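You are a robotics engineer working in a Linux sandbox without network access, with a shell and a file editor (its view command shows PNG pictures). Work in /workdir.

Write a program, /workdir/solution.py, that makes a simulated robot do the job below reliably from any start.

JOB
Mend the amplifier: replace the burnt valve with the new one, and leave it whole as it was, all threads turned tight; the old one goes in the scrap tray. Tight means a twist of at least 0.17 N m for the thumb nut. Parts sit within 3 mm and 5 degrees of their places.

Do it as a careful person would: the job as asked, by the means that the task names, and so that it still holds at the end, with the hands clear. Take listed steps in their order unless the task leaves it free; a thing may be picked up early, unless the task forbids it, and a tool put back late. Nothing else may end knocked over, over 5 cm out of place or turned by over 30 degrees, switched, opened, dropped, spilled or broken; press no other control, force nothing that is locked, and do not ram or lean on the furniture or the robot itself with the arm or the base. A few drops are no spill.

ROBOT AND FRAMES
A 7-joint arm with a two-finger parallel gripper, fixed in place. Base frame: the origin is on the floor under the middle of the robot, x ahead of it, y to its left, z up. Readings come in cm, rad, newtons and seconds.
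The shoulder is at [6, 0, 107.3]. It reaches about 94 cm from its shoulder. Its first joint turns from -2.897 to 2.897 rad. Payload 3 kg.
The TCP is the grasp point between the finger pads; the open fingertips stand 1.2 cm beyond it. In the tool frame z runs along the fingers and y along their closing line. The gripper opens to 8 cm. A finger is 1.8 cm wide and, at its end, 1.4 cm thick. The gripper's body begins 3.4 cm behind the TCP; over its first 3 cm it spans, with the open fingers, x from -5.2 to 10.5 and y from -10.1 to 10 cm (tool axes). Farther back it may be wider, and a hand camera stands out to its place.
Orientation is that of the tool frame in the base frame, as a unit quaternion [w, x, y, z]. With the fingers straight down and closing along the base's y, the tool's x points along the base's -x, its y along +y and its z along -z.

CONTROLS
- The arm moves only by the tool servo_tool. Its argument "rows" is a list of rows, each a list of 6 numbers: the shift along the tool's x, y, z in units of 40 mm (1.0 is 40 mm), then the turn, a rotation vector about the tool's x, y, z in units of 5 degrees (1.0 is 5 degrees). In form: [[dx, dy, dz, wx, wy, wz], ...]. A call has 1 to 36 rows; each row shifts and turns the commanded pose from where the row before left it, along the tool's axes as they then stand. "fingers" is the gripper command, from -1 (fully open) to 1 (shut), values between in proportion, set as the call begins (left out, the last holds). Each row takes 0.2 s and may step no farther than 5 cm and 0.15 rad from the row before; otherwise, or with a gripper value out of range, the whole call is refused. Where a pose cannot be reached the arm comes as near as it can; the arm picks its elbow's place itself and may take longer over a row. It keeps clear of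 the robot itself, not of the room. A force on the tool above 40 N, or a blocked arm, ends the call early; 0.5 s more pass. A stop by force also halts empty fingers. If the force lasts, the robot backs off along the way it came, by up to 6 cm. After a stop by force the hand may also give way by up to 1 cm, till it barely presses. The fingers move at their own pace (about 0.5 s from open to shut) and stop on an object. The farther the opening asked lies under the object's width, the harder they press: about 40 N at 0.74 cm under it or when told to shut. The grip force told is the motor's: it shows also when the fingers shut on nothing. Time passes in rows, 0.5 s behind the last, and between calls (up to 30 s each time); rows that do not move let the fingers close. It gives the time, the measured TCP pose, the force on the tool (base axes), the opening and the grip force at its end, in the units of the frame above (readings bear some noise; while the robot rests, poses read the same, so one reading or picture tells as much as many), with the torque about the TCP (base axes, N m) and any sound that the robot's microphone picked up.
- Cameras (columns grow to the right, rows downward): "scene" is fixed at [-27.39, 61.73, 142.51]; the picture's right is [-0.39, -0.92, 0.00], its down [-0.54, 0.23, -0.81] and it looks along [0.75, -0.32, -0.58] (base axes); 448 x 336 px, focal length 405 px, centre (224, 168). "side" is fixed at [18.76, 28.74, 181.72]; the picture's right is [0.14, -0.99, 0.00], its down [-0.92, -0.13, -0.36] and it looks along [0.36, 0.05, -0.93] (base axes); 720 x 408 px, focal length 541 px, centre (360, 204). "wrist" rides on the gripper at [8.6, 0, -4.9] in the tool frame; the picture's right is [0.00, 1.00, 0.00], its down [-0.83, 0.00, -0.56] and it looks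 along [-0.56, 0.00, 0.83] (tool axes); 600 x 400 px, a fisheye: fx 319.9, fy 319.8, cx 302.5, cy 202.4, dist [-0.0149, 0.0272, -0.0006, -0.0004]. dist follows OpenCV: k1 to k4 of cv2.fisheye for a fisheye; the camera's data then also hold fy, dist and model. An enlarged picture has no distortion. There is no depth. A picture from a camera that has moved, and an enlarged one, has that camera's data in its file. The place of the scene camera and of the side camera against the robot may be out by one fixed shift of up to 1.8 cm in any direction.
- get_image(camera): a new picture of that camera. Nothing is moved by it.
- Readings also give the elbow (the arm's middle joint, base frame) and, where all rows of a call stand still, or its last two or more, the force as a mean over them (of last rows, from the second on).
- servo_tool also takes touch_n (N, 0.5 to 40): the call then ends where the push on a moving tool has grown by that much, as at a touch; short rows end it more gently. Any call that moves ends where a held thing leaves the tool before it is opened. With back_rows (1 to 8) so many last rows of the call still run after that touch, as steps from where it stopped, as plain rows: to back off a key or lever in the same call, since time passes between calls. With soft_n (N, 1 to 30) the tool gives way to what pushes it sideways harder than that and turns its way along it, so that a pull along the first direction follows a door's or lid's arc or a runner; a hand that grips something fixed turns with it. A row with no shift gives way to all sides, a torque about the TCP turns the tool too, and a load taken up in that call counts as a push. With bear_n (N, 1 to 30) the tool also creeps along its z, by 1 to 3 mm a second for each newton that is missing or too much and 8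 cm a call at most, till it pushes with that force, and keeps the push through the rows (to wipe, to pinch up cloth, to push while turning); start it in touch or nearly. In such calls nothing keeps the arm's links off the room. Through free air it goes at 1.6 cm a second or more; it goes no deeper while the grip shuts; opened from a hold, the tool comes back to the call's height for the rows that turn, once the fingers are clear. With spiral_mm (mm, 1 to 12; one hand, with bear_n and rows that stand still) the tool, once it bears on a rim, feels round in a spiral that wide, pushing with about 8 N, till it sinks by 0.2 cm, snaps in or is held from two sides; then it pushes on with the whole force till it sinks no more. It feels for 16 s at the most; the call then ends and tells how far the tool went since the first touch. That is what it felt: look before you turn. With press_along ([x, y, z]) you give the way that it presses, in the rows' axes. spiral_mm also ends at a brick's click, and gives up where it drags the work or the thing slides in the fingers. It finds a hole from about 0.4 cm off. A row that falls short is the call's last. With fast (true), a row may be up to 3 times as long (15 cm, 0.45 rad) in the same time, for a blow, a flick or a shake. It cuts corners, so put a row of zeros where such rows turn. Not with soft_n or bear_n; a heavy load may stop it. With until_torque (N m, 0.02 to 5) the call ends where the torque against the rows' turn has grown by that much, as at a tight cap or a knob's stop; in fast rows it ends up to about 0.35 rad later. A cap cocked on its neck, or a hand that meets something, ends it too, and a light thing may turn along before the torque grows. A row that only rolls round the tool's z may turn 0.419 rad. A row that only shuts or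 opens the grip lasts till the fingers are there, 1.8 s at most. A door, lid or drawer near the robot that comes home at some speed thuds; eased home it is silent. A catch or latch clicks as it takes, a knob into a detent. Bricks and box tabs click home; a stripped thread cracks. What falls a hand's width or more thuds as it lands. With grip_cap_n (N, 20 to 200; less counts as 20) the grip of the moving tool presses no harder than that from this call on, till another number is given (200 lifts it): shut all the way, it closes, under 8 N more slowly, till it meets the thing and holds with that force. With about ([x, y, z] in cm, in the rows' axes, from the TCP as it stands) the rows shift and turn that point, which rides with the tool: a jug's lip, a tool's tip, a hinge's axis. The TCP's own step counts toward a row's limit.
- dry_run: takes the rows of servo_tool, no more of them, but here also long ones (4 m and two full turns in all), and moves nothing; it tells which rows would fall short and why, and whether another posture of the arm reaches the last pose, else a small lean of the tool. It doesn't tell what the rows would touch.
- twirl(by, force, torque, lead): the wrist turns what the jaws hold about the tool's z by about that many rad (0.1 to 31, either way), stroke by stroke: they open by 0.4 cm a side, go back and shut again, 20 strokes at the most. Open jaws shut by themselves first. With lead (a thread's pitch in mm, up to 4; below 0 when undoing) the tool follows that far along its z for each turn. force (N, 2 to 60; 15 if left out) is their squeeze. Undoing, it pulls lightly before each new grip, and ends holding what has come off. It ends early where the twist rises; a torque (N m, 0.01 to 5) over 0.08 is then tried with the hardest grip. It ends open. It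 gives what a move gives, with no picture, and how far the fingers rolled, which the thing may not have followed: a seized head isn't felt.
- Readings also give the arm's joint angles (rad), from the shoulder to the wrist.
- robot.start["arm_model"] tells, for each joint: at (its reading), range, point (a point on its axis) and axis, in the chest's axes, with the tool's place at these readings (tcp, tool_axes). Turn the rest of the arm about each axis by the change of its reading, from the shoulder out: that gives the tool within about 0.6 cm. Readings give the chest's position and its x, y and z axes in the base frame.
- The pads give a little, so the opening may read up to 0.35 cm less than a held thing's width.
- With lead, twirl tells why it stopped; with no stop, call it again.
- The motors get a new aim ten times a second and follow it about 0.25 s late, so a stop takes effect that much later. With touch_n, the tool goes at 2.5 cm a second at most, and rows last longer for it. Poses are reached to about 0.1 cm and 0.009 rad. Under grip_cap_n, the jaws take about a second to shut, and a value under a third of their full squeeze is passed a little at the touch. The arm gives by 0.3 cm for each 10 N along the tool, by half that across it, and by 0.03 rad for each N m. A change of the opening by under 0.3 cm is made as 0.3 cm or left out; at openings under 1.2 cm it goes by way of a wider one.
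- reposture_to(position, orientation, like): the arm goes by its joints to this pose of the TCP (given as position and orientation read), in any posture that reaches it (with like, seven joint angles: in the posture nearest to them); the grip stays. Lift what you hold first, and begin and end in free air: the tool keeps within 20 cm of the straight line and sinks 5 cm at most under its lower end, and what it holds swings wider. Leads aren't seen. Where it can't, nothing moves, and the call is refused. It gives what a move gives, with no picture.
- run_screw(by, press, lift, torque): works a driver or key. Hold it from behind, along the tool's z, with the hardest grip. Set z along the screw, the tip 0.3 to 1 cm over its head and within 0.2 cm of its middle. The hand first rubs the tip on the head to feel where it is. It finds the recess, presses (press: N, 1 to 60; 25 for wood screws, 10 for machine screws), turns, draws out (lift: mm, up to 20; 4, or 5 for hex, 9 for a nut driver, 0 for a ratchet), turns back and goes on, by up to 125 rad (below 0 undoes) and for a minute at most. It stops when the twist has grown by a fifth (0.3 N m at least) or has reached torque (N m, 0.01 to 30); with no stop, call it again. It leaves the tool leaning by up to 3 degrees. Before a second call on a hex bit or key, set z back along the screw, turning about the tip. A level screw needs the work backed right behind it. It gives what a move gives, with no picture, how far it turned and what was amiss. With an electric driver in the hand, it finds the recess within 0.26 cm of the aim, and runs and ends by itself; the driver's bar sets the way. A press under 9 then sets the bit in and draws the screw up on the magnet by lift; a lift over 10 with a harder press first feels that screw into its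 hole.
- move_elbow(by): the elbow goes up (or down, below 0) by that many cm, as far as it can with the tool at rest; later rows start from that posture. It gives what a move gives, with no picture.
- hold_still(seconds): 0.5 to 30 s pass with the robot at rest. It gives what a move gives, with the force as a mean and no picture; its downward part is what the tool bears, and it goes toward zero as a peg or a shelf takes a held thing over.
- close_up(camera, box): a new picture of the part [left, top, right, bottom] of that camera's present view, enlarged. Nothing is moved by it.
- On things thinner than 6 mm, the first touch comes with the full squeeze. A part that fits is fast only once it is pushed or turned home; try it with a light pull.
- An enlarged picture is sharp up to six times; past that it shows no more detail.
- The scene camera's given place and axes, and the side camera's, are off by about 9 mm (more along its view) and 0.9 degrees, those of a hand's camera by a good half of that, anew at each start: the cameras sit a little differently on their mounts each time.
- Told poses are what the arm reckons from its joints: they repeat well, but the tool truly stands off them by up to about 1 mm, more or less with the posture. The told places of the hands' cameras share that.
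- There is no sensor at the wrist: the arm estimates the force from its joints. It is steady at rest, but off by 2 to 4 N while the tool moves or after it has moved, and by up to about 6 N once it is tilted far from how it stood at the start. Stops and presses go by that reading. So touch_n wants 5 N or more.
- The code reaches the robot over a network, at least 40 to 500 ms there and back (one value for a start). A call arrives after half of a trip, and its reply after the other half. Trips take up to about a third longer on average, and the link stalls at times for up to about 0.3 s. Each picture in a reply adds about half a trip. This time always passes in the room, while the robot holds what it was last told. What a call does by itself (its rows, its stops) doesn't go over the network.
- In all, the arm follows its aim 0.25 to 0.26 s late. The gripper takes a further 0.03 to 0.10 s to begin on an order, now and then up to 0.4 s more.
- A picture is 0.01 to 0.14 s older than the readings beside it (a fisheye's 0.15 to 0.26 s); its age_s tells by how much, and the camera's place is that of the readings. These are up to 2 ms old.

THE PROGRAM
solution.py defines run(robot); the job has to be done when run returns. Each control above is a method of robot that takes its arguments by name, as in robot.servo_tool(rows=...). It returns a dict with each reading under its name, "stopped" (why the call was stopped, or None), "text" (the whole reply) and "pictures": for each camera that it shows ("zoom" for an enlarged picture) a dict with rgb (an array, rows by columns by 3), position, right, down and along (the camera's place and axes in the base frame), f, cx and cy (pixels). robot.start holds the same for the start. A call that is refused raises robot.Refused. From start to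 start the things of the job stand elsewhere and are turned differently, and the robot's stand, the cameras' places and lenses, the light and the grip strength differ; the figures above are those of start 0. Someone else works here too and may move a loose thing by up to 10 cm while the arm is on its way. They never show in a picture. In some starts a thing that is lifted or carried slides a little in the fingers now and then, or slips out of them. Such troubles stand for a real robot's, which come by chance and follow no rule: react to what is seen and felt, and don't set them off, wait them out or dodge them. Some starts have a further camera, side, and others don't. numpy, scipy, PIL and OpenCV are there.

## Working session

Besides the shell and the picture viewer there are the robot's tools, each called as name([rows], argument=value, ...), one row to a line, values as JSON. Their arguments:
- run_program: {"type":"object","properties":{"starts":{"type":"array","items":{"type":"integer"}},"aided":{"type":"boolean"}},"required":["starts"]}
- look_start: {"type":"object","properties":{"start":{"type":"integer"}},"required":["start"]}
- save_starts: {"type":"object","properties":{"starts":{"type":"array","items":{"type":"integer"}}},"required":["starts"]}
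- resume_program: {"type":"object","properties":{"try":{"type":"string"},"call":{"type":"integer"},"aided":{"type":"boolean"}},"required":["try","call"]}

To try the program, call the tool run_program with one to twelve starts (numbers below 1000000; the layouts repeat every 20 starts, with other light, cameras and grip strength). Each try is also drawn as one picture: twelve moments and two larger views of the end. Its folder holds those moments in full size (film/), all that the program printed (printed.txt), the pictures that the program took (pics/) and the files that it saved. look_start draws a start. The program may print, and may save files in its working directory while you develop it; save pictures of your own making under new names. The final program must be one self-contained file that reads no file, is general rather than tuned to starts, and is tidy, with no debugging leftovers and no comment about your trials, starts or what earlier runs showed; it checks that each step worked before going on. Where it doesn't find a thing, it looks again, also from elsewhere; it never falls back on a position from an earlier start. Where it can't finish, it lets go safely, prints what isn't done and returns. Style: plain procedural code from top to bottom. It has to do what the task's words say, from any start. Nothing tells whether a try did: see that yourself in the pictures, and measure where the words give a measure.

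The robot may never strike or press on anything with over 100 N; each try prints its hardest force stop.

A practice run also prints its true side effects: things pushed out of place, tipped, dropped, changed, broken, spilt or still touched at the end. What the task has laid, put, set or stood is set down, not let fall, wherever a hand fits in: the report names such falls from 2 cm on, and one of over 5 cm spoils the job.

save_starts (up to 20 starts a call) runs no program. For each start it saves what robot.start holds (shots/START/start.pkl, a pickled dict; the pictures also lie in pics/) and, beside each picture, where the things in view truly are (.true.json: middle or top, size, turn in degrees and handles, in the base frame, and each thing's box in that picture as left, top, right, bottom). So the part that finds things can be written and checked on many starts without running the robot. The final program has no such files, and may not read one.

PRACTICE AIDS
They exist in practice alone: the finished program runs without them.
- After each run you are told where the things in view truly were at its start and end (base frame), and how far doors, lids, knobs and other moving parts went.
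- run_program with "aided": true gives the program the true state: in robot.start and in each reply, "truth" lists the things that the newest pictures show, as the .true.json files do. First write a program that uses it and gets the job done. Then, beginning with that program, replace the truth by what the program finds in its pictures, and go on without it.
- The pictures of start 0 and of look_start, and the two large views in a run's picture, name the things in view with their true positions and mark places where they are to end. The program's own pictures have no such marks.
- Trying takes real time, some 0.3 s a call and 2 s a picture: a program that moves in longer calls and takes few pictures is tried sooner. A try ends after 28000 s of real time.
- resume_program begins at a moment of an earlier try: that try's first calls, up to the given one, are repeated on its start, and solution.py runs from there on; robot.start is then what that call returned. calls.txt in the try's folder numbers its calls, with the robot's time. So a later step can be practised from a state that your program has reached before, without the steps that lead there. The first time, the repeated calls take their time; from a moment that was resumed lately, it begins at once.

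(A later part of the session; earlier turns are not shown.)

```bash
cd /workdir && cat dev/src/50_handle* dev/src/60_fasten*
```

```text
# ---------------------------------------------------------------- taking and putting

LOW_PITCHES = (-48, 27)  # the most that the hand can lean, in degrees, with its fingertips at the table


def must_choose(options, *spared):
    pose = choose(options, obstacles(*spared))
    if pose is None:
        raise Mishap("the hand has no room")
    return pose


def still_there(name):
    """Check from where the hand hovers, if it can be seen from there, that a loose thing has not been moved."""
    values = contrasts([without_others(look(), name)], S.things[name], [0.35])
    dbg("still there", name, round(np.isfinite(values).mean(), 2), round(np.nansum(values) / (1 + np.isfinite(values).sum()), 2))
    if np.isfinite(values).mean() > 0.4 and np.nanmean(values) < 0.22:
        S.things[name].astray = True
        raise Mishap(f"the {name} is no longer where it was")


def reach_for(pose, name=None):
    """Bring the open fingers down round a thing; a named one is looked at once more on the way."""
    fingers(pose.width)
    travel(pose.position + 4.5 * UP, pose.frame)
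    if name:
        still_there(name)
    if feel(pose.position, step=0.3):
        raise Mishap("the fingers met something on their way down")


def grip(name):
    """Shut the fingers on a thing, which has to prove as wide as it should be."""
    item = S.things[name]
    fingers(0)
    if not -0.55 < S.width - 2 * item.sort.half[1] < 0.2:
        raise Mishap(f"the {name} is not between the fingers")
    S.holding, S.grip = name, seen_from(S, item)


def release(width):
    S.things[S.holding] = held_at(S.position, S.frame)
    fingers(width)


def pick_up(name, pose):
    """Take a thing and lift it. Gripped one way and then across, a round one comes to the fingers' middle."""
    reach_for(pose, name)
    grip(name)
    if pose.across is not None:
        centre = S.position.copy()
        release(pose.width - 1)
        go(centre, pose.across)
        grip(name)
        S.grip.position[0] = 0.0
    rise(3)


def ease():
    """Take the push off the tool after it has borne on something."""
    for _ in range(4):
        rest()
        if S.force[2] < 4:
            break
        servo([[*(0.01 * S.force[2] * S.frame[2]), 0, 0, 0]])
    aim_at_reading()


def set_down(pose):
    """Lower the held thing to a pose, or till it is borne, and let go of it."""
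    if not feel(pose.position + 1.2 * UP, step=0.35):
        feel(pose.position - 1.0 * UP, pose.position[2])
    if S.position[2] > pose.position[2] + 4:
        raise Mishap(f"the {S.holding} did not come to rest where it should")
    release(pose.width)
    rise(4)


# ---------------------------------------------------------------- grips

def grasps(item, headings, pitches, rolls=(0,), places=(0,)):
    """Grips across a thing that lies, with the fingertips above its underside. The first of each list is
    the best; headings count from the thing's own, so at 0 the camera looks toward a valve's pins."""
    heading, dip = angles_of(item.frame)
    base = lying(heading, 0 if item.sort is NUT else dip)
    depth, options = depth_of(item.sort, base.T @ item.frame), []
    extras = (0, 0.45) if depth > 1.5 else (0,)
    for heading, pitch, roll, along, extra, spare in itertools.product(headings, pitches, rolls, places, extras, (2, 1)):
        spin, width = turn([roll * DEG, 0, 0]), 2 * item.sort.half[1] + spare
        frame = spin @ hand(heading, pitch * DEG)
        raised = max(0.15, extent(-UP, frame, finger_boxes(width)) + 0.2 - depth) + extra
        if raised < 2.2 - depth or item.sort is NUT:
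            position, frame = item.position + base @ spin @ [along, 0, raised], base @ frame
            cost = 0.04 * abs(pitch - pitches[0]) + 0.05 * abs(roll) + 0.4 * abs(along - places[0]) + extra
            options.append(option(cost - 0.5 * spare + 0.1 * swing(position, frame), position, frame, width))
    return options


def headings_for(item):
    return all_round() if stands(item) else (0, math.pi)


def any_grasp(name, item, pitches=(0, -15, 15, -30, 25, -45, -60), least=0.3):
    """A grip that is good enough to take a lying thing elsewhere."""
    rolls = (0, 12, -12) if item.sort.outline is valve_outline else (0,)
    return choose(grasps(item, headings_for(item), pitches, rolls, item.sort.places), around(name, item), least)


def turning_grasp(name, item):
    """A leaning grip after which the wrist can bring a nut a quarter turn nearer to standing on its collar."""
    if item.sort is not NUT:
        return None
    tilt = math.pi / 2 - angles_of(item.frame)[1]
    return choose([pose for pose in grasps(item, headings_for(item), LOW_PITCHES)
                   if abs(laying(seen_from(pose, item))[1]) < tilt - 1], around(name, item))


def cross_turn(pose, cloud):
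    """The hand's frame a quarter turn on, if it has room to go there; else None."""
    off = split(pose.position, pose.frame)[1] - easy_heading(pose.position)
    for way in (-1, 1) if off > 0 else (1, -1):
        frames = [turn(way * angle * DEG * UP) @ pose.frame for angle in (22, 45, 68, 90)]
        if all(clearance(pose.position, frame, pose.width - 1, cloud) > 0.3 for frame in frames):
            return frames[-1] if reachable(pose.position, frames[-1], cloud) else None
    return None


def top_grasp(name, item, height):
    """A grip from straight above on a round thing that stands, with a second one across if there is room."""
    position, cloud = item.position + height * UP, obstacles(name)
    poses = usable([option(0.3 * swing(position, hand(heading)), position, hand(heading), 2 * item.sort.half[1] + 2.2)
                    for heading in all_round()], cloud)
    first = None
    for pose in poses:
        pose.across, first = cross_turn(pose, cloud), first or pose
        if pose.across is not None:
            return pose
    return first


# ---------------------------------------------------------------- making room

def laying(held):
    """The hand's pitch for laying down a thing that is held so, and the tilt from upright that it will rest at."""
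    choices = []
    for tilt in np.array((0, 90, -90, 180) if held.sort is NUT else (90, -90)) * DEG:
        wish = wrap(held.lean + tilt)
        pitch = np.clip(wish, *np.array(LOW_PITCHES) * DEG)
        choices.append((max(abs(wish - pitch), 20 * DEG), pitch, tilt))
    return min(choices, key=lambda choice: choice[0])[1:]


def park(suits):
    """Put the held thing down on a free part of the table, if possible one that suits it."""
    name, sort, cloud = S.holding, S.grip.sort, obstacles()
    pitch, tilt = laying(S.grip)
    low = cKDTree(cloud[cloud[:, 2] < S.origin[2] + 6, :2])
    spots = np.array([bench(u, v, 0) for u in range(-40, 40, 2) for v in range(-21, 12)])
    options = []
    for heading in all_round(12):
        frame = hand(heading, pitch)
        load, resting = held_at(0 * UP, frame), lying(heading, math.pi / 2 - tilt)
        height = max(-points_of(load)[:, 2].min(), extent(-UP, frame, finger_boxes(S.width)) + 0.2)
        feet = spots[:, None] + box_points(-sort.half, sort.half, 3.0) @ resting.T
        room = np.minimum(low.query(feet[..., :2])[0], 0.8 * from_edge(feet)).min(axis=1)
        costs = 20 / room.clip(0.1, 8) + 0.08 * apart(spots, S.position)
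        if name != "new valve" and "new valve" not in S.fitted:
            costs += 0.3 * np.maximum(0, 14 - apart(feet, S.things["holder"].position).min(axis=1))
        costs[room < 2.0] = np.inf
        for _ in range(25):
            best = costs.argmin()
            if np.isfinite(costs[best]):
                position = spots[best] - load.position * [1, 1, 0] + height * UP
                options.append(option(costs[best] + 0.3 * swing(position, frame), position, frame, S.width + 1.5))
                options[-1].laid = thing(sort, spots[best] + depth_of(sort, resting) * UP, resting)
            costs[apart(spots, spots[best]) < 2.5] = np.inf
    pose = (next((pose for pose in itertools.islice(usable(options, cloud), 80) if suits(pose.laid)), None)
            or must_choose(options))
    dbg("park", name, on_bench(pose.position).round(1), round(pitch / DEG), round(tilt / DEG))
    travel(pose.position + 5 * UP, pose.frame)
    set_down(pose)
    S.things[name].frame = pose.laid.frame


def stroke_for(name, shift):
    """Where shut fingertips start on a thing to move it part of a shift, and how far they go.
    Under them a valve slides along its length, but rolls across it, half as far as they do."""
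    item = S.things[name]
    cloud, base = around(name, item), lying(angles_of(item.frame)[0])
    stroke = shift * [1, 2 if item.sort.outline is valve_outline else 1, 0]
    share = 1 / max(1, abs(stroke[0]) / 5, abs(stroke[1]) / 3.6)
    local, options = item.sort.points @ item.frame.T @ base, []
    for heading, pitch, along in itertools.product(all_round(), (0, 10, 20, 30), item.sort.places):
        frame = hand(heading, pitch * DEG)
        top = [along, 0 if pitch else share * (shift - stroke)[1] / 2, local[abs(local[:, 0] - along) < 0.7, 2].max()]
        position = item.position + base @ top - frame @ [0.8 if pitch else 0, 0, 1.2]
        if clearance(position + share * base @ stroke - 0.3 * UP, frame, 0, cloud) > 0.3:
            cost = 0.2 * pitch + 0.3 * abs(along) + 0.1 * swing(position, frame)
            options.append(option(cost + 0.5 * abs(frame[:, 0] @ base[:, 1]), position, frame, 0))
    pose = choose(options, cloud)
    return pose and (pose, share * base @ stroke)


def way_out(name):
    """The start and the stroke of the least straight shift after which a hemmed-in thing can be gripped."""
    item, cloud = S.things[name], obstacles(name)
    floor, base = S.origin[2] + underside(item), lying(angles_of(item.frame)[0])
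    walls, ground = cloud[cloud[:, 2] > floor + 0.4], cKDTree(cloud[abs(cloud[:, 2] - floor) < 0.5, :2])
    room, shifts = min(room_for(item, walls), 0.6), []
    for way in circle(16) @ turn(math.pi / 16 * UP):
        for length in range(1, 15):
            moved = thing(item.sort, item.position + length * base @ way, item.frame)
            falls = underside(item) > 1.5 and ground.query(moved.position[:2])[0] > 0.5
            if falls or room_for(moved, walls) < room - 0.05 or from_edge(points_of(moved)).min() < 1.0:
                break
            shifts.append((length * math.hypot(way[0], 1.5 * way[1]), length * way, moved))
    for _, shift, moved in sorted(shifts, key=lambda entry: entry[0]):
        if any_grasp(name, moved, (0,) if underside(item) < 1.5 else (0, -30, -60), 0.34):
            found = stroke_for(name, shift)
            if found:
                dbg("nudge", name, shift.round(1), (found[1] @ S.axes).round(1), (found[0].frame[:, 2] @ S.axes).round(2))
                return found
    raise Mishap(f"the {name} cannot be got at")


def nudge(name, pose, stroke):
    """Move a thing under a light press of the fingertips."""
    travel(pose.position + 4.5 * UP, pose.frame)
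    still_there(name)
    fingers(0)
    go(pose.position + 1.0 * UP, step=1.0)
    if feel(pose.position - 0.5 * UP, pose.position[2], step=0.08):
        move(S.aim[0] + stroke, step=0.15, loaded=True, bear_n=5, press_along=[float(x) for x in -S.frame[2]])
        aim_at_reading()
    go(S.aim[0] + 0.6 * UP, step=0.1)
    rise(3)
    fingers(8)


def take_anyhow(name):
    """Pick up a lying thing with whatever grip there is room for, or else shift it toward more room.
    A bar that stands free on its edge is tipped over."""
    item = S.things[name]
    if item.sort is BAR_ON_EDGE and room_for(item, obstacles(name)) > 1.8:
        found = stroke_for(name, np.array([0, math.copysign(2.2, item.frame[:, 1] @ S.axes[:, 1]), 0]))
        if found:
            return nudge(name, *found)
    pose = turning_grasp(name, item) or any_grasp(name, item)
    return pick_up(name, pose) if pose else nudge(name, *way_out(name))


def lay_ready(name, grasp_for, take=take_anyhow):
    """Get a thing, held or loose, to rest so that grasp_for has a grip for it, and return that grip."""
    for _ in range(14):
        if S.holding:
            park(lambda item: grasp_for(name, item) or turning_grasp(name, item))
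        pose = grasp_for(name, locate(name))
        if pose is not None:
            return pose
        take(name)
    raise Mishap(f"the {name} cannot be brought to a free place")


# ---------------------------------------------------------------- the nuts

def stud(side, z):
    return bench(side * STUD_U, 0, z)


def nut_name(side):
    return "left nut" if side < 0 else "right nut"


def nut_grasp(name, nut):
    """The centring grip for a nut that stands on its collar on the table."""
    pose = top_grasp(name, nut, NUT_HALF + 0.15) if nut.frame[2, 0] < -0.97 and underside(nut) < 0.25 else None
    return pose if pose and pose.across is not None else None


def twirl(**options):
    take_reading(S.robot.twirl(**options))
    aim_at_reading()


def feel_studs():
    """Grip each nut two ways: the hand gives toward the stud, which tells where that stands."""
    tops = []
    for side in (-1, 1):
        top = stud(side, NUT_TOP)
        fingers(4.5)
        for angle in (-45, 45, -45):
            frame = hand(easy_heading(top) + angle * DEG)
            if apart(S.position, top) > 1:
                reach_for(option(0, top + 0.15 * UP, frame, 4.5))
            else:
                go(top + 0.15 * UP, frame)
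            grip(nut_name(side))
            rest()
            top = top + S.frame[:, 1] * ((S.position - top) @ S.frame[:, 1]) * [1, 1, 0]
            dbg("stud", side, on_bench(top).round(3))
            fingers(4.5)
        tops.append(top)
        rise(3)
    set_bench(np.array(tops))


def unscrew(name, top):
    frame = hand(easy_heading(top))
    reach_for(option(0, top + 0.15 * UP, frame, 4.0))
    for height in (0.35, 0.55, 0.55, 0.55, 0.55, 0.55, 0.55):
        twirl(by=-31, force=20, lead=-1.0)
        if "come off" in S.stopped:
            break
        go(top + height * UP, frame)
    else:
        raise Mishap(f"the {name} does not come off")
    grip(name)
    S.grip = gripped(NUT, (NUT_HALF + 0.15) * UP, 0.0)
    S.fitted.discard(name)
    rise(2)


def take_nut(name):
    """Take up a loose nut, which may have fallen back on a stud."""
    for side in (-1, 1):
        if np.linalg.norm(S.things[name].position - stud(side, NUT_TOP)) < 1.2:
            return unscrew(name, stud(side, THREAD_TOP + 2 * NUT_HALF))
    return take_anyhow(name)


def take_nut_off(side):
    name = nut_name(side)
    if name in S.fitted:
        unscrew(name, stud(side, NUT_TOP))
    return lay_ready(name, nut_grasp, take_nut)


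def lower_onto(seat, frame, complaint):
    """Lower the held thing over a stud or two, feeling round for them if it comes to rest too high."""
    travel(seat + 3 * UP, frame)
    feel(seat - 0.3 * UP, seat[2])
    if S.position[2] > seat[2] + 0.3:
        servo([STILL] * 4, bear_n=10, spiral_mm=4)
        ease()
        if S.position[2] > seat[2] + 0.45:
            raise Mishap(complaint)


def put_nut_on(side):
    """Set a nut on its stud and run it down till it bears on the bar."""
    name = nut_name(side)
    pick_up(name, take_nut_off(side))
    frame = hand(easy_heading(stud(side, 0)))
    lower_onto(stud(side, THREAD_TOP + NUT_HALF) - frame @ S.grip.position, frame,
               f"the {name} does not go on its stud")
    release(3.4)
    S.fitted.add(name)
    S.things[name] = seated_nut(side)
    for height in (0.45, 0.25, 0.15, 0.15, 0.15):
        twirl(by=25, force=40, lead=1.0, torque=0.25)
        if "rose" in S.stopped:
            break
        go(stud(side, NUT_TOP + height), frame)
    else:
        raise Mishap(f"the {name} does not take its thread")
    fingers(4.0)
    rise(3)


def twists(top, headings, free=0.0):
    """Turn the hand step by step; the twist after each step, less what the wrist reads when it is free."""
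    found = []
    for heading in headings:
        move(top, hand(heading), loaded=True)
        found.append(S.reading["moment"][2] - free)
        if S.holding and found[-1] > FIRM_TWIST:
            break
    return np.array(found)


def tighten(side):
    """Turn a nut with the hardest grip till the twist is firm or the pads keep riding over its knurl."""
    name, top = nut_name(side), stud(side, NUT_TOP + 0.12)
    headings = easy_heading(top) + np.arange(50, -50, -5) * DEG
    reach_for(option(0, top, hand(headings[0]), 4.0))
    free = twists(top, headings[1:13]).mean()
    for _ in range(12):
        go(top, hand(headings[0]))
        grip(name)
        last = twists(top, headings[1:], free)[-12:]
        dbg("twist", side, round(free, 2), (100 * last).round().astype(int))
        fingers(4.0)
        if last[-1] > FIRM_TWIST or (last.mean() > 0.1 and (last > TIGHT_TWIST + 0.04).sum() > 1):
            rise(3)
            return
    raise Mishap(f"the {name} does not get tight")


# ---------------------------------------------------------------- the bar

def bar_grasp(name, bar):
    """The grip from above on the middle of the bar, if that lies flat on the table."""
    if bar.position[2] > S.origin[2] + BAR_HALF + 0.25:
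        return None
    return choose(grasps(bar, (0, math.pi), [0]), obstacles(name), 0.4)


def take_bar_off():
    if "bar" in S.fitted:
        S.things["bar"] = seated_bar()
        reach_for(must_choose(grasps(seated_bar(), (0, math.pi), [0]), "bar", "left valve", "right valve"))
        grip("bar")
        S.fitted.remove("bar")
        go(S.aim[0] + 3.5 * UP, step=0.5)
    return lay_ready("bar", bar_grasp)


def put_bar_on():
    """Put the bar back over its studs, the same way round as it was."""
    pick_up("bar", take_bar_off())
    middle = seated_bar().position
    frames = sorted((hand(S.back + way * math.pi / 2) for way in (1, -1)),
                    key=lambda frame: -(frame @ S.grip.frame[:, 0]) @ S.axes[:, 0])
    frame = frames[0] if reachable(middle + UP, frames[0]) else frames[1]
    lower_onto(middle - frame @ S.grip.position, frame, "the bar does not go on its studs")
    release(4.5)
    S.fitted.add("bar")
    S.things["bar"] = seated_bar()
    rise(4)
```

```bash
cd /workdir && cat dev/src/70_valves* dev/src/80_job* dev/debug.py
```

```text
# ---------------------------------------------------------------- the old valve

def check_grip():
    """Look at the held valve; if it has swung round between the pads, note that and start afresh."""
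    view, held = look(), S.grip
    fits = {}
    for angle in np.arange(-70, 71, 2) * DEG:
        S.grip = gripped(held.sort, turn([0, angle, 0]) @ held.position, held.lean + angle)
        fits[angle] = (fit_of([view], held_at(S.position, S.frame), (0.3, 0.12)), S.grip)
    angle = max(fits, key=lambda angle: fits[angle][0])
    swung = abs(angle) > 17 * DEG and fits[angle][0] > fits[0][0] + 0.2
    dbg("grip check", round(angle / DEG), round(fits[angle][0], 2), round(fits[0][0], 2))
    S.grip = fits[angle][1] if swung else held
    if swung:
        raise Mishap(f"the {S.holding} has swung round in the fingers")


def find_burnt_valve():
    """The burnt valve is the one with the darker glass."""
    view = look_down(bench(0, 0, VALVE_TOP), 18)
    shades = {side: np.nanmedian(sample(view, "dark", bench(side * SOCKET_U, 0, VALVE_TOP - 0.4) + square(0.7, 0.1)))
              for side in (-1, 1)}
    dbg("shades", shades)
    if not abs(shades[1] - shades[-1]) > 0.3:
        raise Mishap("the burnt valve cannot be told from the good one")
    S.side = max(shades, key=shades.get)
    del S.things["left valve" if S.side < 0 else "right valve"]
    S.things["old valve"] = seated_valve(OLD_VALVE, S.side)
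    S.fitted.add("old valve")


def pull_old_valve():
    """Grip it where it stands, from the front and leaning, so that the wrist can lay it down afterwards."""
    name = "old valve"
    options = [option(0.1 * (45 - pitch) + 0.5 * height, S.things[name].position + height * UP,
                      hand(S.back + aside * DEG, pitch * DEG), 4.2)
               for pitch in (45, 40, 35, 30, 25) for aside in range(-60, 61, 10) for height in (2.35, 2.85, 3.25)]
    reach_for(must_choose(options, name))
    grip(name)
    S.fitted.discard(name)
    go(S.aim[0] + 2.5 * UP, step=0.3)


def tray_layings(tray):
    """Poses that lay the held valve in the tray, level or with its pins a little down."""
    options, cloud = [], obstacles()
    for heading, dip, along in itertools.product(all_round(), (2, 10, 16, 22, 28, 36, 44), (-3, -1.5, 0, 1.5, 3)):
        frame = hand(heading, S.grip.lean - math.copysign(90 - dip, S.grip.lean) * DEG)
        height = TRAY_FLOOR - TRAY.half[2] + depth_of(OLD_VALVE, frame @ S.grip.frame)
        position = tray.position + along * tray.frame[:, 0] + height * UP - frame @ S.grip.position
        room = room_for(held_at(position, frame), cloud)
        if room > 0.8:
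            options.append(option(0.1 * dip + 1.5 / room, position, frame, 4.2))
    return options


def in_tray(item):
    tray = S.things["tray"]
    inside = (abs((points_of(item) - tray.position) @ tray.frame) < TRAY.half + 0.2)[:, :2].all()
    return inside and underside(item) < TRAY_FLOOR + 0.6


def scrap_old_valve():
    name = "old valve"
    tray = locate("tray")
    for _ in range(12):
        if S.holding:
            pose = must_choose(tray_layings(tray))
            travel(pose.position + 5 * UP, pose.frame)
            check_grip()
            still_there("tray")
            set_down(pose)
        elif name in S.fitted or stands(locate(name)):
            pull_old_valve()
        elif in_tray(S.things[name]):
            return
        else:
            take_anyhow(name)
    raise Mishap("the old valve does not stay in the tray")


# ---------------------------------------------------------------- the new valve

def in_holder():
    """The new valve as it stands in the holder."""
    return thing(NEW_VALVE, S.things["holder"].position + (HOLDER_TOP / 2 + VALVE_FOOT) * UP, upright(S.back))


def standing_poses(held):
    """The poses in which the hand can stand a valve that is held so in the holder, the best first."""
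    options = []
    for heading in all_round(36):
        frame = hand(heading, held.lean)
        position = in_holder().position - frame @ held.position
        options.append(option(0.3 * swing(position, frame), position, frame, 5.0))
    return usable(options, obstacles("new valve"))


def lifting_leans():
    """The heading and the pitches at which a lying valve can be gripped to end upright in the holder."""
    valve = thing(NEW_VALVE, bench(0, 0, BASE_RADIUS))
    for heading, pitches in ((math.pi, (-45, -48, -41)), (0, (25, 20))):
        helds = [seen_from(grasps(valve, [heading], [pitch], [0], [-2.0])[0], valve) for pitch in pitches]
        pitches = [pitch for pitch, held in zip(pitches, helds) if list(itertools.islice(standing_poses(held), 2, 3))]
        if pitches:
            return [heading], pitches
    raise Mishap("the hand has no room at the holder")


def put_in_holder():
    """Stand the held new valve in the holder, trying round about if its pins miss the hole."""
    pose = next(standing_poses(S.grip), None)
    if pose is None:
        raise Mishap("the hand has no room at the holder")
    travel(pose.position + 4 * UP, pose.frame)
    check_grip()
    still_there("holder")
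    ahead = heading_of(np.cross(pose.frame[:, 1], UP))
    for offset in [0 * UP] + [r * level(ahead + a * DEG) for r in (0.25, 0.5) for a in (0, 180, 60, 240, 120, 300)]:
        go(pose.position + offset + 2.2 * UP, step=1.0)
        if not feel(pose.position + offset - 0.8 * UP, pose.position[2]):
            raise Mishap("the new valve has missed the holder")
        if S.position[2] < pose.position[2] + 0.8:
            release(pose.width)
            rise(5)
            return
        rise(0.7)
    raise Mishap("the new valve does not go into the holder")


def stand_new_valve():
    """Stand the new valve up in the holder, unless it stands; where there is no room for that, shift it first."""
    name = "new valve"
    if not S.holding and S.things[name].frame[2, 0] < -0.97 and locate(name).frame[2, 0] < -0.97:
        return
    locate("holder")
    if S.holding and abs(S.grip.lean) < 25 * DEG:
        put_in_holder()
    else:
        headings, pitches = lifting_leans()
        pose = lay_ready(name, lambda name, valve: None if valve.position[2] > S.origin[2] + 1.9 else choose(
            grasps(valve, headings, pitches, [0], (-2.0, -2.6)), obstacles(name), 0.4))
        S.things[name].frame = lying(angles_of(S.things[name].frame)[0], -VALVE_SLOPE)
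        pick_up(name, pose)
        put_in_holder()
    if locate(name).frame[2, 0] > -0.97:
        raise Mishap("the new valve does not stand")


def plug_new_valve():
    name = "new valve"
    stand_new_valve()
    pose = top_grasp(name, S.things[name], 2.65)
    if pose is None:
        raise Mishap("the hand has no room at the new valve")
    pick_up(name, pose)
    frame = hand(S.back + S.side * math.pi / 2 + 25 * DEG)
    seat = seated_valve(NEW_VALVE, S.side).position - frame @ S.grip.position
    travel(seat + 3 * UP, frame)
    check_grip()
    feel(seat - 0.2 * UP, seat[2] + 1.05)
    if S.position[2] > seat[2] + 2:
        raise Mishap("the new valve does not come down on its socket")
    low = max(seat[2], S.position[2] - 1.3) + 0.6
    for _ in range(7):
        if S.position[2] < low:
            break
        servo([[0, 0, 0, 0, 0, 0.15]] * 12, bear_n=5, until_torque=0.15)
    else:
        ease()
        raise Mishap("the new valve's pins do not find their holes")
    S.heard = ""
    for _ in range(3):
        servo([STILL] * 10, bear_n=28)
        if "snap" in S.heard:
            break
    ease()
    if "snap" not in S.heard:
        raise Mishap("the new valve does not snap home")
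    release(4.6)
    S.fitted.add(name)
    S.things[name] = seated_valve(NEW_VALVE, S.side)
    rise(5)


# ---------------------------------------------------------------- the job

def check_whole():
    """Look the amplifier over: bar and nuts have to show where they belong."""
    above = look_down(bench(0, 0, NUT_TOP), 20)
    for name in ("bar", "left nut", "right nut"):
        item = S.things[name]
        dbg("whole", name, round(fit_of([above], item, [0.4]), 2))
        if fit_of([above], item, [0.4]) < 0.35 and fit_of([look_at(name, item, 20, above)], item, [0.4]) < 0.35:
            raise Mishap(f"the {name} does not show in its place")


def carry_out(step, *arguments):
    """Do a step, and after a mishap get clear and do it again."""
    for setbacks in range(8):
        S.setbacks = max(0, setbacks - 1)
        dbg("=== step", step.__name__, arguments)
        try:
            return step(*arguments)
        except (Mishap, S.robot.Refused) as mishap:
            print(f"{mishap}; trying again")
            dbg("!!! mishap", mishap)
            reason = mishap
            get_clear()
    raise Trouble(reason)


def get_clear():
    try:
        if not S.holding:
            fingers(max(S.width, 4.5))
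        move(S.aim[0] + 3 * UP, step=1.0)
    except Mishap as mishap:
        print(mishap)


def run(robot):
    S.robot, S.holding, S.heard = robot, None, ""
    S.dice = np.random.default_rng(0)
    S.wood, S.camera_error = (0.25, -0.45), np.zeros(6)
    S.fitted = {"left nut", "right nut", "bar"}
    take_reading(robot.start)
    aim_at_reading()
    read_arm_model(robot.start)
    S.camera = (np.array(robot.start["pictures"]["wrist"]["position"]) - S.position) @ S.frame
    try:
        for step, *arguments in ([find_amplifier], [calibrate], [survey], [stand_new_valve], [feel_studs], [take_nut_off, -1], [take_nut_off, 1],
                                 [take_bar_off], [find_burnt_valve], [scrap_old_valve], [plug_new_valve], [put_bar_on],
                                 [put_nut_on, -1], [put_nut_on, 1], [tighten, -1], [tighten, 1], [scrap_old_valve], [check_whole]):
            carry_out(step, *arguments)
    except (Trouble, robot.Refused) as trouble:
        print("not done:", step.__name__, trouble)


# ======== development only
_logfile = open("log.txt", "w")
def dbg(*a):
    print(*a, file=_logfile, flush=True)

def peek():
    look()
    return "peek"

_KEYS = {'bar': 'retainer bar', 'old valve': 'burnt valve', 'new valve': 'valve', 'holder': 'valve holder', 'tray': 'scrap tray'}
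def truth(name):
    c = [t for t in getattr(S, "truth", []) if t["name"] == _KEYS.get(name, "thumb nut")]
    others = [it.position for n, it in S.things.items() if n != name and not it.astray and n[-3:] == name[-3:] and n != "old valve" and name != "old valve"]
    c = [t for t in c if all(np.linalg.norm(np.array(t.get("centre", t.get("top"))) - p) > 1.2 for p in others)]
    if not c: return "T?"
    t = min(c, key=lambda t: np.linalg.norm(np.array(t.get("centre", t.get("top"))) - S.things[name].position))
    return "T%s %d t%d" % (on_bench(np.array(t.get("centre", t.get("top")))).round(1), (t["yaw"] - S.back / DEG + 270) % 360 - 180, t.get("tilt", 0))

import pickle as _pk, io as _io
_SORTS = {k: v for k, v in globals().items() if isinstance(v, SimpleNamespace) and hasattr(v, "outline")}
def _dump(obj, path):
    class P(_pk.Pickler):
        def persistent_id(self, o):
            return next((k for k, v in _SORTS.items() if v is o), None) if isinstance(o, SimpleNamespace) else None
    with open(path, "wb") as f: P(f).dump(obj)
def _loads(b):
    class U(_pk.Unpickler):
        def persistent_load(self, k): return _SORTS[k]
    return U(_io.BytesIO(b)).load()

class _Log:
    def __init__(self, robot):
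        self._r = robot; self.Refused = robot.Refused; self.start = robot.start; self.n = 0; self.saved = 0
    def __getattr__(self, name):
        f = getattr(self._r, name)
        def call(**kw):
            import sys
            fr, who = sys._getframe(1), []
            while fr and len(who) < 12:
                if fr.f_code.co_name not in ("servo", "move", "call", "_run", "run", "<module>", "<lambda>"): who.append(fr.f_code.co_name)
                if fr.f_code.co_name == "run": break
                fr = fr.f_back
            full = "<".join(who); who = "<".join([w for w in who if w not in ("go", "carry_out", "look_past")][:3])
            try:
                r = f(**kw)
            except Exception as e:
                self.n += 1
                dbg("   #%d %s REFUSED %s [%s]" % (self.n, name, e, who)); raise
            self.n += 1
            if "truth" in r: S.truth = r["truth"]
            if "position" in r:
                p = np.array(r["position"])
                b = np.round(on_bench(p), 2).tolist() if hasattr(S, "origin") else p
                o = {k: (len(v) if k == "rows" else round(v, 2) if isinstance(v, float) else v) for k, v in kw.items() if k not in ("like", "position", "orientation")}
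                dbg("   #%d %.0fs %s %s -> %s F%s Mz%.2f w%.2f g%.0f q%s %s %s [%s]" % (self.n, r["t"], name[:6], o, b, r["ft_force"], r["moment"][2], r["gripper_width"], r["grip_force"], np.round(r["joint angles"], 2).tolist(), (r["stopped"] or "")[:110], r.get("heard") or "", who))
            else:
                dbg("   #%d %s %s [%s]" % (self.n, name, {k: v for k, v in kw.items() if k != "rows"}, who))
                if r.get("pictures"):
                    import pickle
                    pic = dict(next(iter(r["pictures"].values())))
                    pic["rgb"] = cv2.imencode(".png", pic["rgb"])[1].tobytes()
                    st = {k: v for k, v in vars(S).items() if k not in ("robot", "reading", "views", "maps")}
                    st["reading"] = {k: v for k, v in getattr(S, "reading", {}).items() if k != "pictures"}
                    st["who"] = full
                    _dump((pic, st), "p%03d.pkl" % self.n)
            return r
        return call

_run = run
def run(robot):
    import time
    try:
        _run(_Log(robot))
        dbg("cpu", round(time.process_time()))
    except Exception as e:
        import traceback
        dbg(traceback.format_exc()); print("CRASH", repr(e)[:100])

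# resume support: the state is saved before each top-level step
_carry_out, _depth, _index = carry_out, [0], [0]
def carry_out(step, *a):
    if _depth[0] == 0:
        _index[0] += 1
        if "RESUME" in globals():
            st = _loads(RESUME)
            if _index[0] < st["index"]: return
            if _index[0] == st["index"]:
                vars(S).update(st["S"]); S.robot.n = st["n"]
        _dump({"index": _index[0], "n": S.robot.n, "S": {k: v for k, v in vars(S).items() if k not in ("robot", "reading")}}, "state_%02d.pkl" % _index[0])
        dbg("=== STATE", _index[0], "call", S.robot.n)
    _depth[0] += 1
    try:
        return _carry_out(step, *a)
    finally:
        _depth[0] -= 1
if "RESUME" in globals():
    read_arm_model = lambda start: None
    _run0 = run
    def run(robot):
        robot.start.setdefault("pictures", {})
        robot.start["pictures"] = {"wrist": {"position": [0, 0, 0]}}
        _run0(robot)
```

```bash
cd /workdir && grep -n "plug_new" runs/035_start19/log.txt | cut -c1-260 | sed -n 1,70p
```

```text
453:=== step plug_new_valve ()
469:   #372 930s servo_ {'rows': 12} -> [-25.0, -3.75, 8.2] F[1.4, -1.5, -0.1] Mz-0.29 w4.35 g0 q[-1.32, 0.53, 0.38, 2.08, -0.35, 0.59, -2.01]   [follow<pick_up<plug_new_valve]
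472:   #375 933s move_e {'by': 30} -> [-24.95, -3.77, 11.21] F[0.8, -1.0, -0.2] Mz-0.31 w2.78 g38 q[-1.13, 0.44, 0.19, 2.09, -0.14, 0.62, -2.15]   [raise_elbow<travel<plug_new_valve]
473:   #376 938s servo_ {'rows': 18} -> [3.6, 0.01, 15.0] F[-0.8, -0.5, -0.7] Mz-0.28 w2.78 g38 q[-1.39, 0.73, 0.08, 1.47, -0.06, 0.95, -2.52]   [follow<travel<plug_new_valve]
475:   #378 get_image {'camera': 'wrist'} [look<check_grip<plug_new_valve]
477:   #379 943s servo_ {'rows': 22, 'touch_n': 6} -> [3.63, 0.06, 13.05] F[1.2, -1.4, 1.6] Mz-0.37 w2.78 g38 q[-1.39, 0.76, 0.08, 1.47, -0.06, 0.91, -2.52] stopped in row 16: the force on the tool changed by as much as was asked; the commanded pose now lies o
478:   #380 945s servo_ {'rows': 12, 'bear_n': 5, 'until_torque': 0.15} -> [3.62, 0.04, 13.1] F[-0.2, -1.4, -0.6] Mz-0.23 w2.78 g38 q[-1.38, 0.76, 0.07, 1.47, -0.06, 0.91, -2.47] stopped in row 7: the torque grew by the amount asked; the commanded pose is now 
479:   #381 946s servo_ {'rows': 12, 'bear_n': 5, 'until_torque': 0.15} -> [3.62, 0.05, 13.11] F[0.1, -0.5, 1.2] Mz-0.16 w2.78 g38 q[-1.38, 0.76, 0.06, 1.47, -0.05, 0.91, -2.45] stopped in row 3: the torque grew by the amount asked; the commanded pose is now t
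480:   #382 949s servo_ {'rows': 12, 'bear_n': 5, 'until_torque': 0.15} -> [3.7, 0.05, 13.13] F[1.9, 0.0, 7.1] Mz-0.16 w2.78 g38 q[-1.36, 0.76, 0.04, 1.47, -0.02, 0.92, -2.31]   [plug_new_valve]
481:   #383 952s servo_ {'rows': 12, 'bear_n': 5, 'until_torque': 0.15} -> [3.67, 0.06, 13.12] F[0.2, 0.3, 5.1] Mz-0.20 w2.78 g38 q[-1.34, 0.76, 0.01, 1.47, -0.0, 0.92, -2.16]   [plug_new_valve]
482:   #384 955s servo_ {'rows': 12, 'bear_n': 5, 'until_torque': 0.15} -> [3.67, 0.04, 13.03] F[-0.5, -0.6, 3.3] Mz-0.40 w2.78 g38 q[-1.31, 0.76, -0.02, 1.46, 0.02, 0.92, -2.02]   [plug_new_valve]
483:   #385 957s servo_ {'rows': 12, 'bear_n': 5, 'until_torque': 0.15} -> [3.7, 0.02, 13.01] F[1.3, -1.3, 2.4] Mz-0.32 w2.78 g38 q[-1.31, 0.76, -0.02, 1.46, 0.02, 0.92, -2.01] stopped in row 3: the torque grew by the amount asked; the commanded pose is now th
484:   #386 960s servo_ {'rows': 12, 'bear_n': 5, 'until_torque': 0.15} -> [3.7, 0.03, 12.34] F[-0.4, -1.2, 2.3] Mz-0.20 w2.78 g38 q[-1.3, 0.77, -0.04, 1.46, 0.04, 0.91, -1.9] stopped in row 11: the torque grew by the amount asked; the commanded pose is now th
485:   #387 961s hold_s {'seconds': 0.5} -> [3.7, 0.02, 12.33] F[-0.5, -1.2, 2.3] Mz-0.20 w2.78 g38 q[-1.3, 0.77, -0.04, 1.46, 0.04, 0.91, -1.9]   [rest<ease<plug_new_valve]
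488:=== step plug_new_valve ()
522:   #417 1008s servo_ {'rows': 12} -> [-24.95, -4.06, 8.03] F[-0.5, -1.5, -0.7] Mz-0.34 w4.29 g0 q[-1.13, 0.5, 0.19, 2.1, -0.17, 0.55, -2.13]   [follow<pick_up<plug_new_valve]
525:   #420 1015s servo_ {'rows': 18} -> [3.57, 0.08, 14.82] F[-1.1, -1.0, -0.4] Mz-0.34 w2.69 g38 q[-1.42, 0.74, 0.12, 1.46, -0.1, 0.95, -2.5]   [follow<travel<plug_new_valve]
527:   #422 get_image {'camera': 'wrist'} [look<check_grip<plug_new_valve]
529:   #423 1020s servo_ {'rows': 22, 'touch_n': 6} -> [3.57, 0.01, 13.0] F[-1.8, -1.0, 0.3] Mz-0.15 w2.69 g38 q[-1.42, 0.76, 0.12, 1.47, -0.1, 0.92, -2.5] stopped in row 16: the force on the tool changed by as much as was asked; the commanded pose now lies on
530:   #424 1023s servo_ {'rows': 12, 'bear_n': 5, 'until_torque': 0.15} -> [3.57, 0.02, 12.37] F[0.4, 0.7, 1.4] Mz-0.14 w2.69 g38 q[-1.4, 0.77, 0.09, 1.47, -0.08, 0.91, -2.37] stopped in row 12: the torque grew by the amount asked; the commanded pose is now t
531:   #425 1026s servo_ {'rows': 10, 'bear_n': 28} -> [3.65, 0.08, 11.97] F[-3.1, 8.2, 26.9] Mz-0.01 w2.69 g38 q[-1.4, 0.78, 0.09, 1.46, -0.08, 0.91, -2.38]   [plug_new_valve]
532:   #426 1029s servo_ {'rows': 10, 'bear_n': 28} -> [3.68, 0.09, 11.97] F[-3.0, 8.2, 26.8] Mz0.04 w2.69 g38 q[-1.4, 0.78, 0.09, 1.45, -0.09, 0.91, -2.38]   [plug_new_valve]
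533:   #427 1031s servo_ {'rows': 10, 'bear_n': 28} -> [3.68, 0.12, 11.92] F[-3.1, 8.9, 28.4] Mz0.07 w2.69 g38 q[-1.4, 0.78, 0.09, 1.45, -0.09, 0.91, -2.38]   [plug_new_valve]
534:   #428 1032s hold_s {'seconds': 0.5} -> [3.69, 0.13, 11.92] F[-3.3, 8.6, 28.3] Mz0.08 w2.69 g38 q[-1.4, 0.78, 0.09, 1.45, -0.09, 0.91, -2.38]   [rest<ease<plug_new_valve]
535:   #429 1033s servo_ {'rows': 1} -> [3.67, 0.09, 12.04] F[-0.4, 1.4, 9.5] Mz0.00 w2.69 g38 q[-1.4, 0.78, 0.08, 1.47, -0.09, 0.9, -2.37]   [ease<plug_new_valve]
536:   #430 1034s hold_s {'seconds': 0.5} -> [3.67, 0.09, 12.04] F[-0.5, 1.2, 9.5] Mz0.00 w2.69 g38 q[-1.4, 0.78, 0.08, 1.47, -0.09, 0.9, -2.37]   [rest<ease<plug_new_valve]
537:   #431 1035s servo_ {'rows': 1} -> [3.67, 0.08, 12.04] F[0.2, -1.1, 3.3] Mz-0.01 w2.69 g38 q[-1.4, 0.78, 0.08, 1.47, -0.09, 0.89, -2.37]   [ease<plug_new_valve]
538:   #432 1036s hold_s {'seconds': 0.5} -> [3.66, 0.07, 12.04] F[0.0, -1.7, 3.2] Mz-0.02 w2.69 g38 q[-1.4, 0.78, 0.08, 1.47, -0.09, 0.89, -2.37]   [rest<ease<plug_new_valve]
541:=== step plug_new_valve ()
575:   #462 1084s servo_ {'rows': 12} -> [-25.1, -3.93, 7.98] F[0.4, -0.6, -0.2] Mz-0.18 w4.35 g0 q[-0.65, 0.52, -0.28, 2.09, 0.26, 0.57, 0.2]   [follow<pick_up<plug_new_valve]
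578:   #465 1092s servo_ {'rows': 24} -> [3.58, 0.01, 14.73] F[0.5, -0.1, -0.5] Mz-0.30 w2.69 g38 q[-1.37, 0.73, 0.05, 1.46, -0.04, 0.95, -2.52]   [follow<travel<plug_new_valve]
580:   #467 get_image {'camera': 'wrist'} [look<check_grip<plug_new_valve]
582:   #468 1098s servo_ {'rows': 22, 'touch_n': 6} -> [3.65, 0.01, 12.76] F[0.8, -2.6, -1.1] Mz-0.30 w2.69 g38 q[-1.37, 0.76, 0.05, 1.47, -0.04, 0.92, -2.53] stopped in row 19: the force on the tool changed by as much as was asked; the commanded pose now lies
583:   #469 1099s servo_ {'rows': 12, 'bear_n': 5, 'until_torque': 0.15} -> [3.65, 0.04, 12.76] F[0.5, -2.2, -1.2] Mz-0.22 w2.69 g38 q[-1.37, 0.76, 0.05, 1.46, -0.04, 0.92, -2.52] stopped in row 2: the torque grew by the amount asked; the commanded pose is now
584:   #470 1100s servo_ {'rows': 12, 'bear_n': 5, 'until_torque': 0.15} -> [3.66, 0.06, 12.75] F[0.9, -0.8, -1.1] Mz-0.12 w2.69 g38 q[-1.37, 0.76, 0.05, 1.46, -0.05, 0.92, -2.52] stopped in row 2: the torque grew by the amount asked; the commanded pose is now
585:   #471 1101s servo_ {'rows': 12, 'bear_n': 5, 'until_torque': 0.15} -> [3.67, 0.06, 12.73] F[0.1, -1.9, -0.2] Mz-0.22 w2.69 g38 q[-1.37, 0.76, 0.05, 1.46, -0.05, 0.91, -2.52] stopped in row 2: the torque grew by the amount asked; the commanded pose is now
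586:   #472 1102s servo_ {'rows': 12, 'bear_n': 5, 'until_torque': 0.15} -> [3.67, 0.07, 12.71] F[1.1, -1.1, -0.3] Mz-0.18 w2.69 g38 q[-1.37, 0.76, 0.05, 1.46, -0.04, 0.91, -2.52] stopped in row 2: the torque grew by the amount asked; the commanded pose is now
587:   #473 1103s servo_ {'rows': 12, 'bear_n': 5, 'until_torque': 0.15} -> [3.68, 0.08, 12.65] F[1.0, -0.6, -1.0] Mz-0.29 w2.69 g38 q[-1.37, 0.77, 0.04, 1.46, -0.04, 0.91, -2.51] stopped in row 3: the torque grew by the amount asked; the commanded pose is now
588:   #474 1104s servo_ {'rows': 12, 'bear_n': 5, 'until_torque': 0.15} -> [3.69, 0.06, 12.55] F[0.7, -0.7, -0.4] Mz-0.06 w2.69 g38 q[-1.36, 0.77, 0.04, 1.46, -0.04, 0.91, -2.51] stopped in row 3: the torque grew by the amount asked; the commanded pose is now
589:   #475 1105s servo_ {'rows': 12, 'bear_n': 5, 'until_torque': 0.15} -> [3.7, 0.06, 12.51] F[0.2, -0.7, 0.5] Mz-0.12 w2.69 g38 q[-1.36, 0.77, 0.04, 1.46, -0.04, 0.91, -2.5] stopped in row 3: the torque grew by the amount asked; the commanded pose is now th
590:   #476 1106s hold_s {'seconds': 0.5} -> [3.7, 0.06, 12.52] F[0.3, -0.5, 0.4] Mz-0.11 w2.69 g38 q[-1.36, 0.77, 0.04, 1.46, -0.04, 0.91, -2.5]   [rest<ease<plug_new_valve]
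593:=== step plug_new_valve ()
627:   #506 1155s servo_ {'rows': 12} -> [-25.26, -3.99, 7.95] F[-1.0, -1.9, 0.5] Mz-0.37 w4.35 g0 q[-1.06, 0.5, 0.13, 2.1, -0.12, 0.55, -1.64]   [follow<pick_up<plug_new_valve]
630:   #509 1162s servo_ {'rows': 18} -> [3.61, -0.06, 14.76] F[1.3, -0.4, -0.4] Mz-0.28 w2.69 g38 q[-1.44, 0.73, 0.13, 1.47, -0.11, 0.94, -2.48]   [follow<travel<plug_new_valve]
632:   #511 get_image {'camera': 'wrist'} [look<check_grip<plug_new_valve]
634:   #512 1169s servo_ {'rows': 22, 'touch_n': 6} -> [3.6, 0.01, 11.9] F[-0.8, -0.3, 1.8] Mz-0.34 w2.69 g38 q[-1.44, 0.78, 0.13, 1.47, -0.12, 0.9, -2.49] stopped in row 22: the force on the tool changed by as much as was asked; the commanded pose now lies on
635:   #513 1170s servo_ {'rows': 3, 'touch_n': 6} -> [3.6, 0.01, 11.9] F[-0.9, 0.0, 1.7] Mz-0.35 w2.69 g38 q[-1.44, 0.78, 0.13, 1.47, -0.12, 0.9, -2.49] stopped in row 3: the force on the tool changed by as much as was asked; the commanded pose now lies on th
636:   #514 1173s servo_ {'rows': 10, 'bear_n': 28} -> [3.63, 0.03, 11.78] F[0.0, 9.3, 28.7] Mz-0.36 w2.69 g38 q[-1.43, 0.78, 0.13, 1.47, -0.12, 0.89, -2.48]  snap [plug_new_valve]
637:   #515 1174s hold_s {'seconds': 0.5} -> [3.63, 0.03, 11.77] F[0.1, 9.1, 28.3] Mz-0.34 w2.69 g38 q[-1.43, 0.78, 0.13, 1.47, -0.12, 0.89, -2.48]   [rest<ease<plug_new_valve]
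638:   #516 1175s servo_ {'rows': 1} -> [3.6, 0.0, 11.77] F[-0.6, 3.5, 8.5] Mz-0.28 w2.69 g38 q[-1.43, 0.78, 0.13, 1.48, -0.12, 0.88, -2.48]   [ease<plug_new_valve]
639:   #517 1176s hold_s {'seconds': 0.5} -> [3.6, 0.0, 11.77] F[-0.6, 3.7, 8.7] Mz-0.31 w2.69 g37 q[-1.43, 0.78, 0.13, 1.48, -0.12, 0.89, -2.48]   [rest<ease<plug_new_valve]
640:   #518 1177s servo_ {'rows': 1} -> [3.6, 0.0, 11.77] F[1.5, 1.3, 2.9] Mz-0.32 w2.69 g38 q[-1.43, 0.78, 0.13, 1.48, -0.12, 0.89, -2.48]   [ease<plug_new_valve]
641:   #519 1178s hold_s {'seconds': 0.5} -> [3.6, 0.0, 11.78] F[1.5, 1.8, 3.5] Mz-0.27 w2.69 g38 q[-1.43, 0.78, 0.13, 1.47, -0.12, 0.89, -2.48]   [rest<ease<plug_new_valve]
642:   #520 1179s servo_ {'rows': 1} -> [3.6, 0.0, 11.78] F[2.1, 0.1, 0.6] Mz-0.30 w2.69 g38 q[-1.43, 0.78, 0.13, 1.48, -0.12, 0.89, -2.48]   [ease<plug_new_valve]
643:   #521 1180s hold_s {'seconds': 0.5} -> [3.61, -0.01, 11.78] F[2.6, 1.4, 0.8] Mz-0.26 w2.69 g38 q[-1.43, 0.78, 0.13, 1.47, -0.12, 0.89, -2.48]   [rest<ease<plug_new_valve]
644:   #522 1181s servo_ {'rows': 1, 'fingers': -0.15} -> [3.66, -0.06, 11.74] F[0.2, 0.6, -0.3] Mz-0.33 w4.58 g0 q[-1.43, 0.78, 0.13, 1.47, -0.12, 0.89, -2.48]   [fingers<release<plug_new_valve]
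645:   #523 1182s servo_ {'rows': 4} -> [3.64, -0.06, 16.7] F[1.6, -0.7, 0.5] Mz-0.38 w4.58 g0 q[-1.44, 0.7, 0.13, 1.47, -0.11, 0.97, -2.49]   [follow<rise<plug_new_valve]
```

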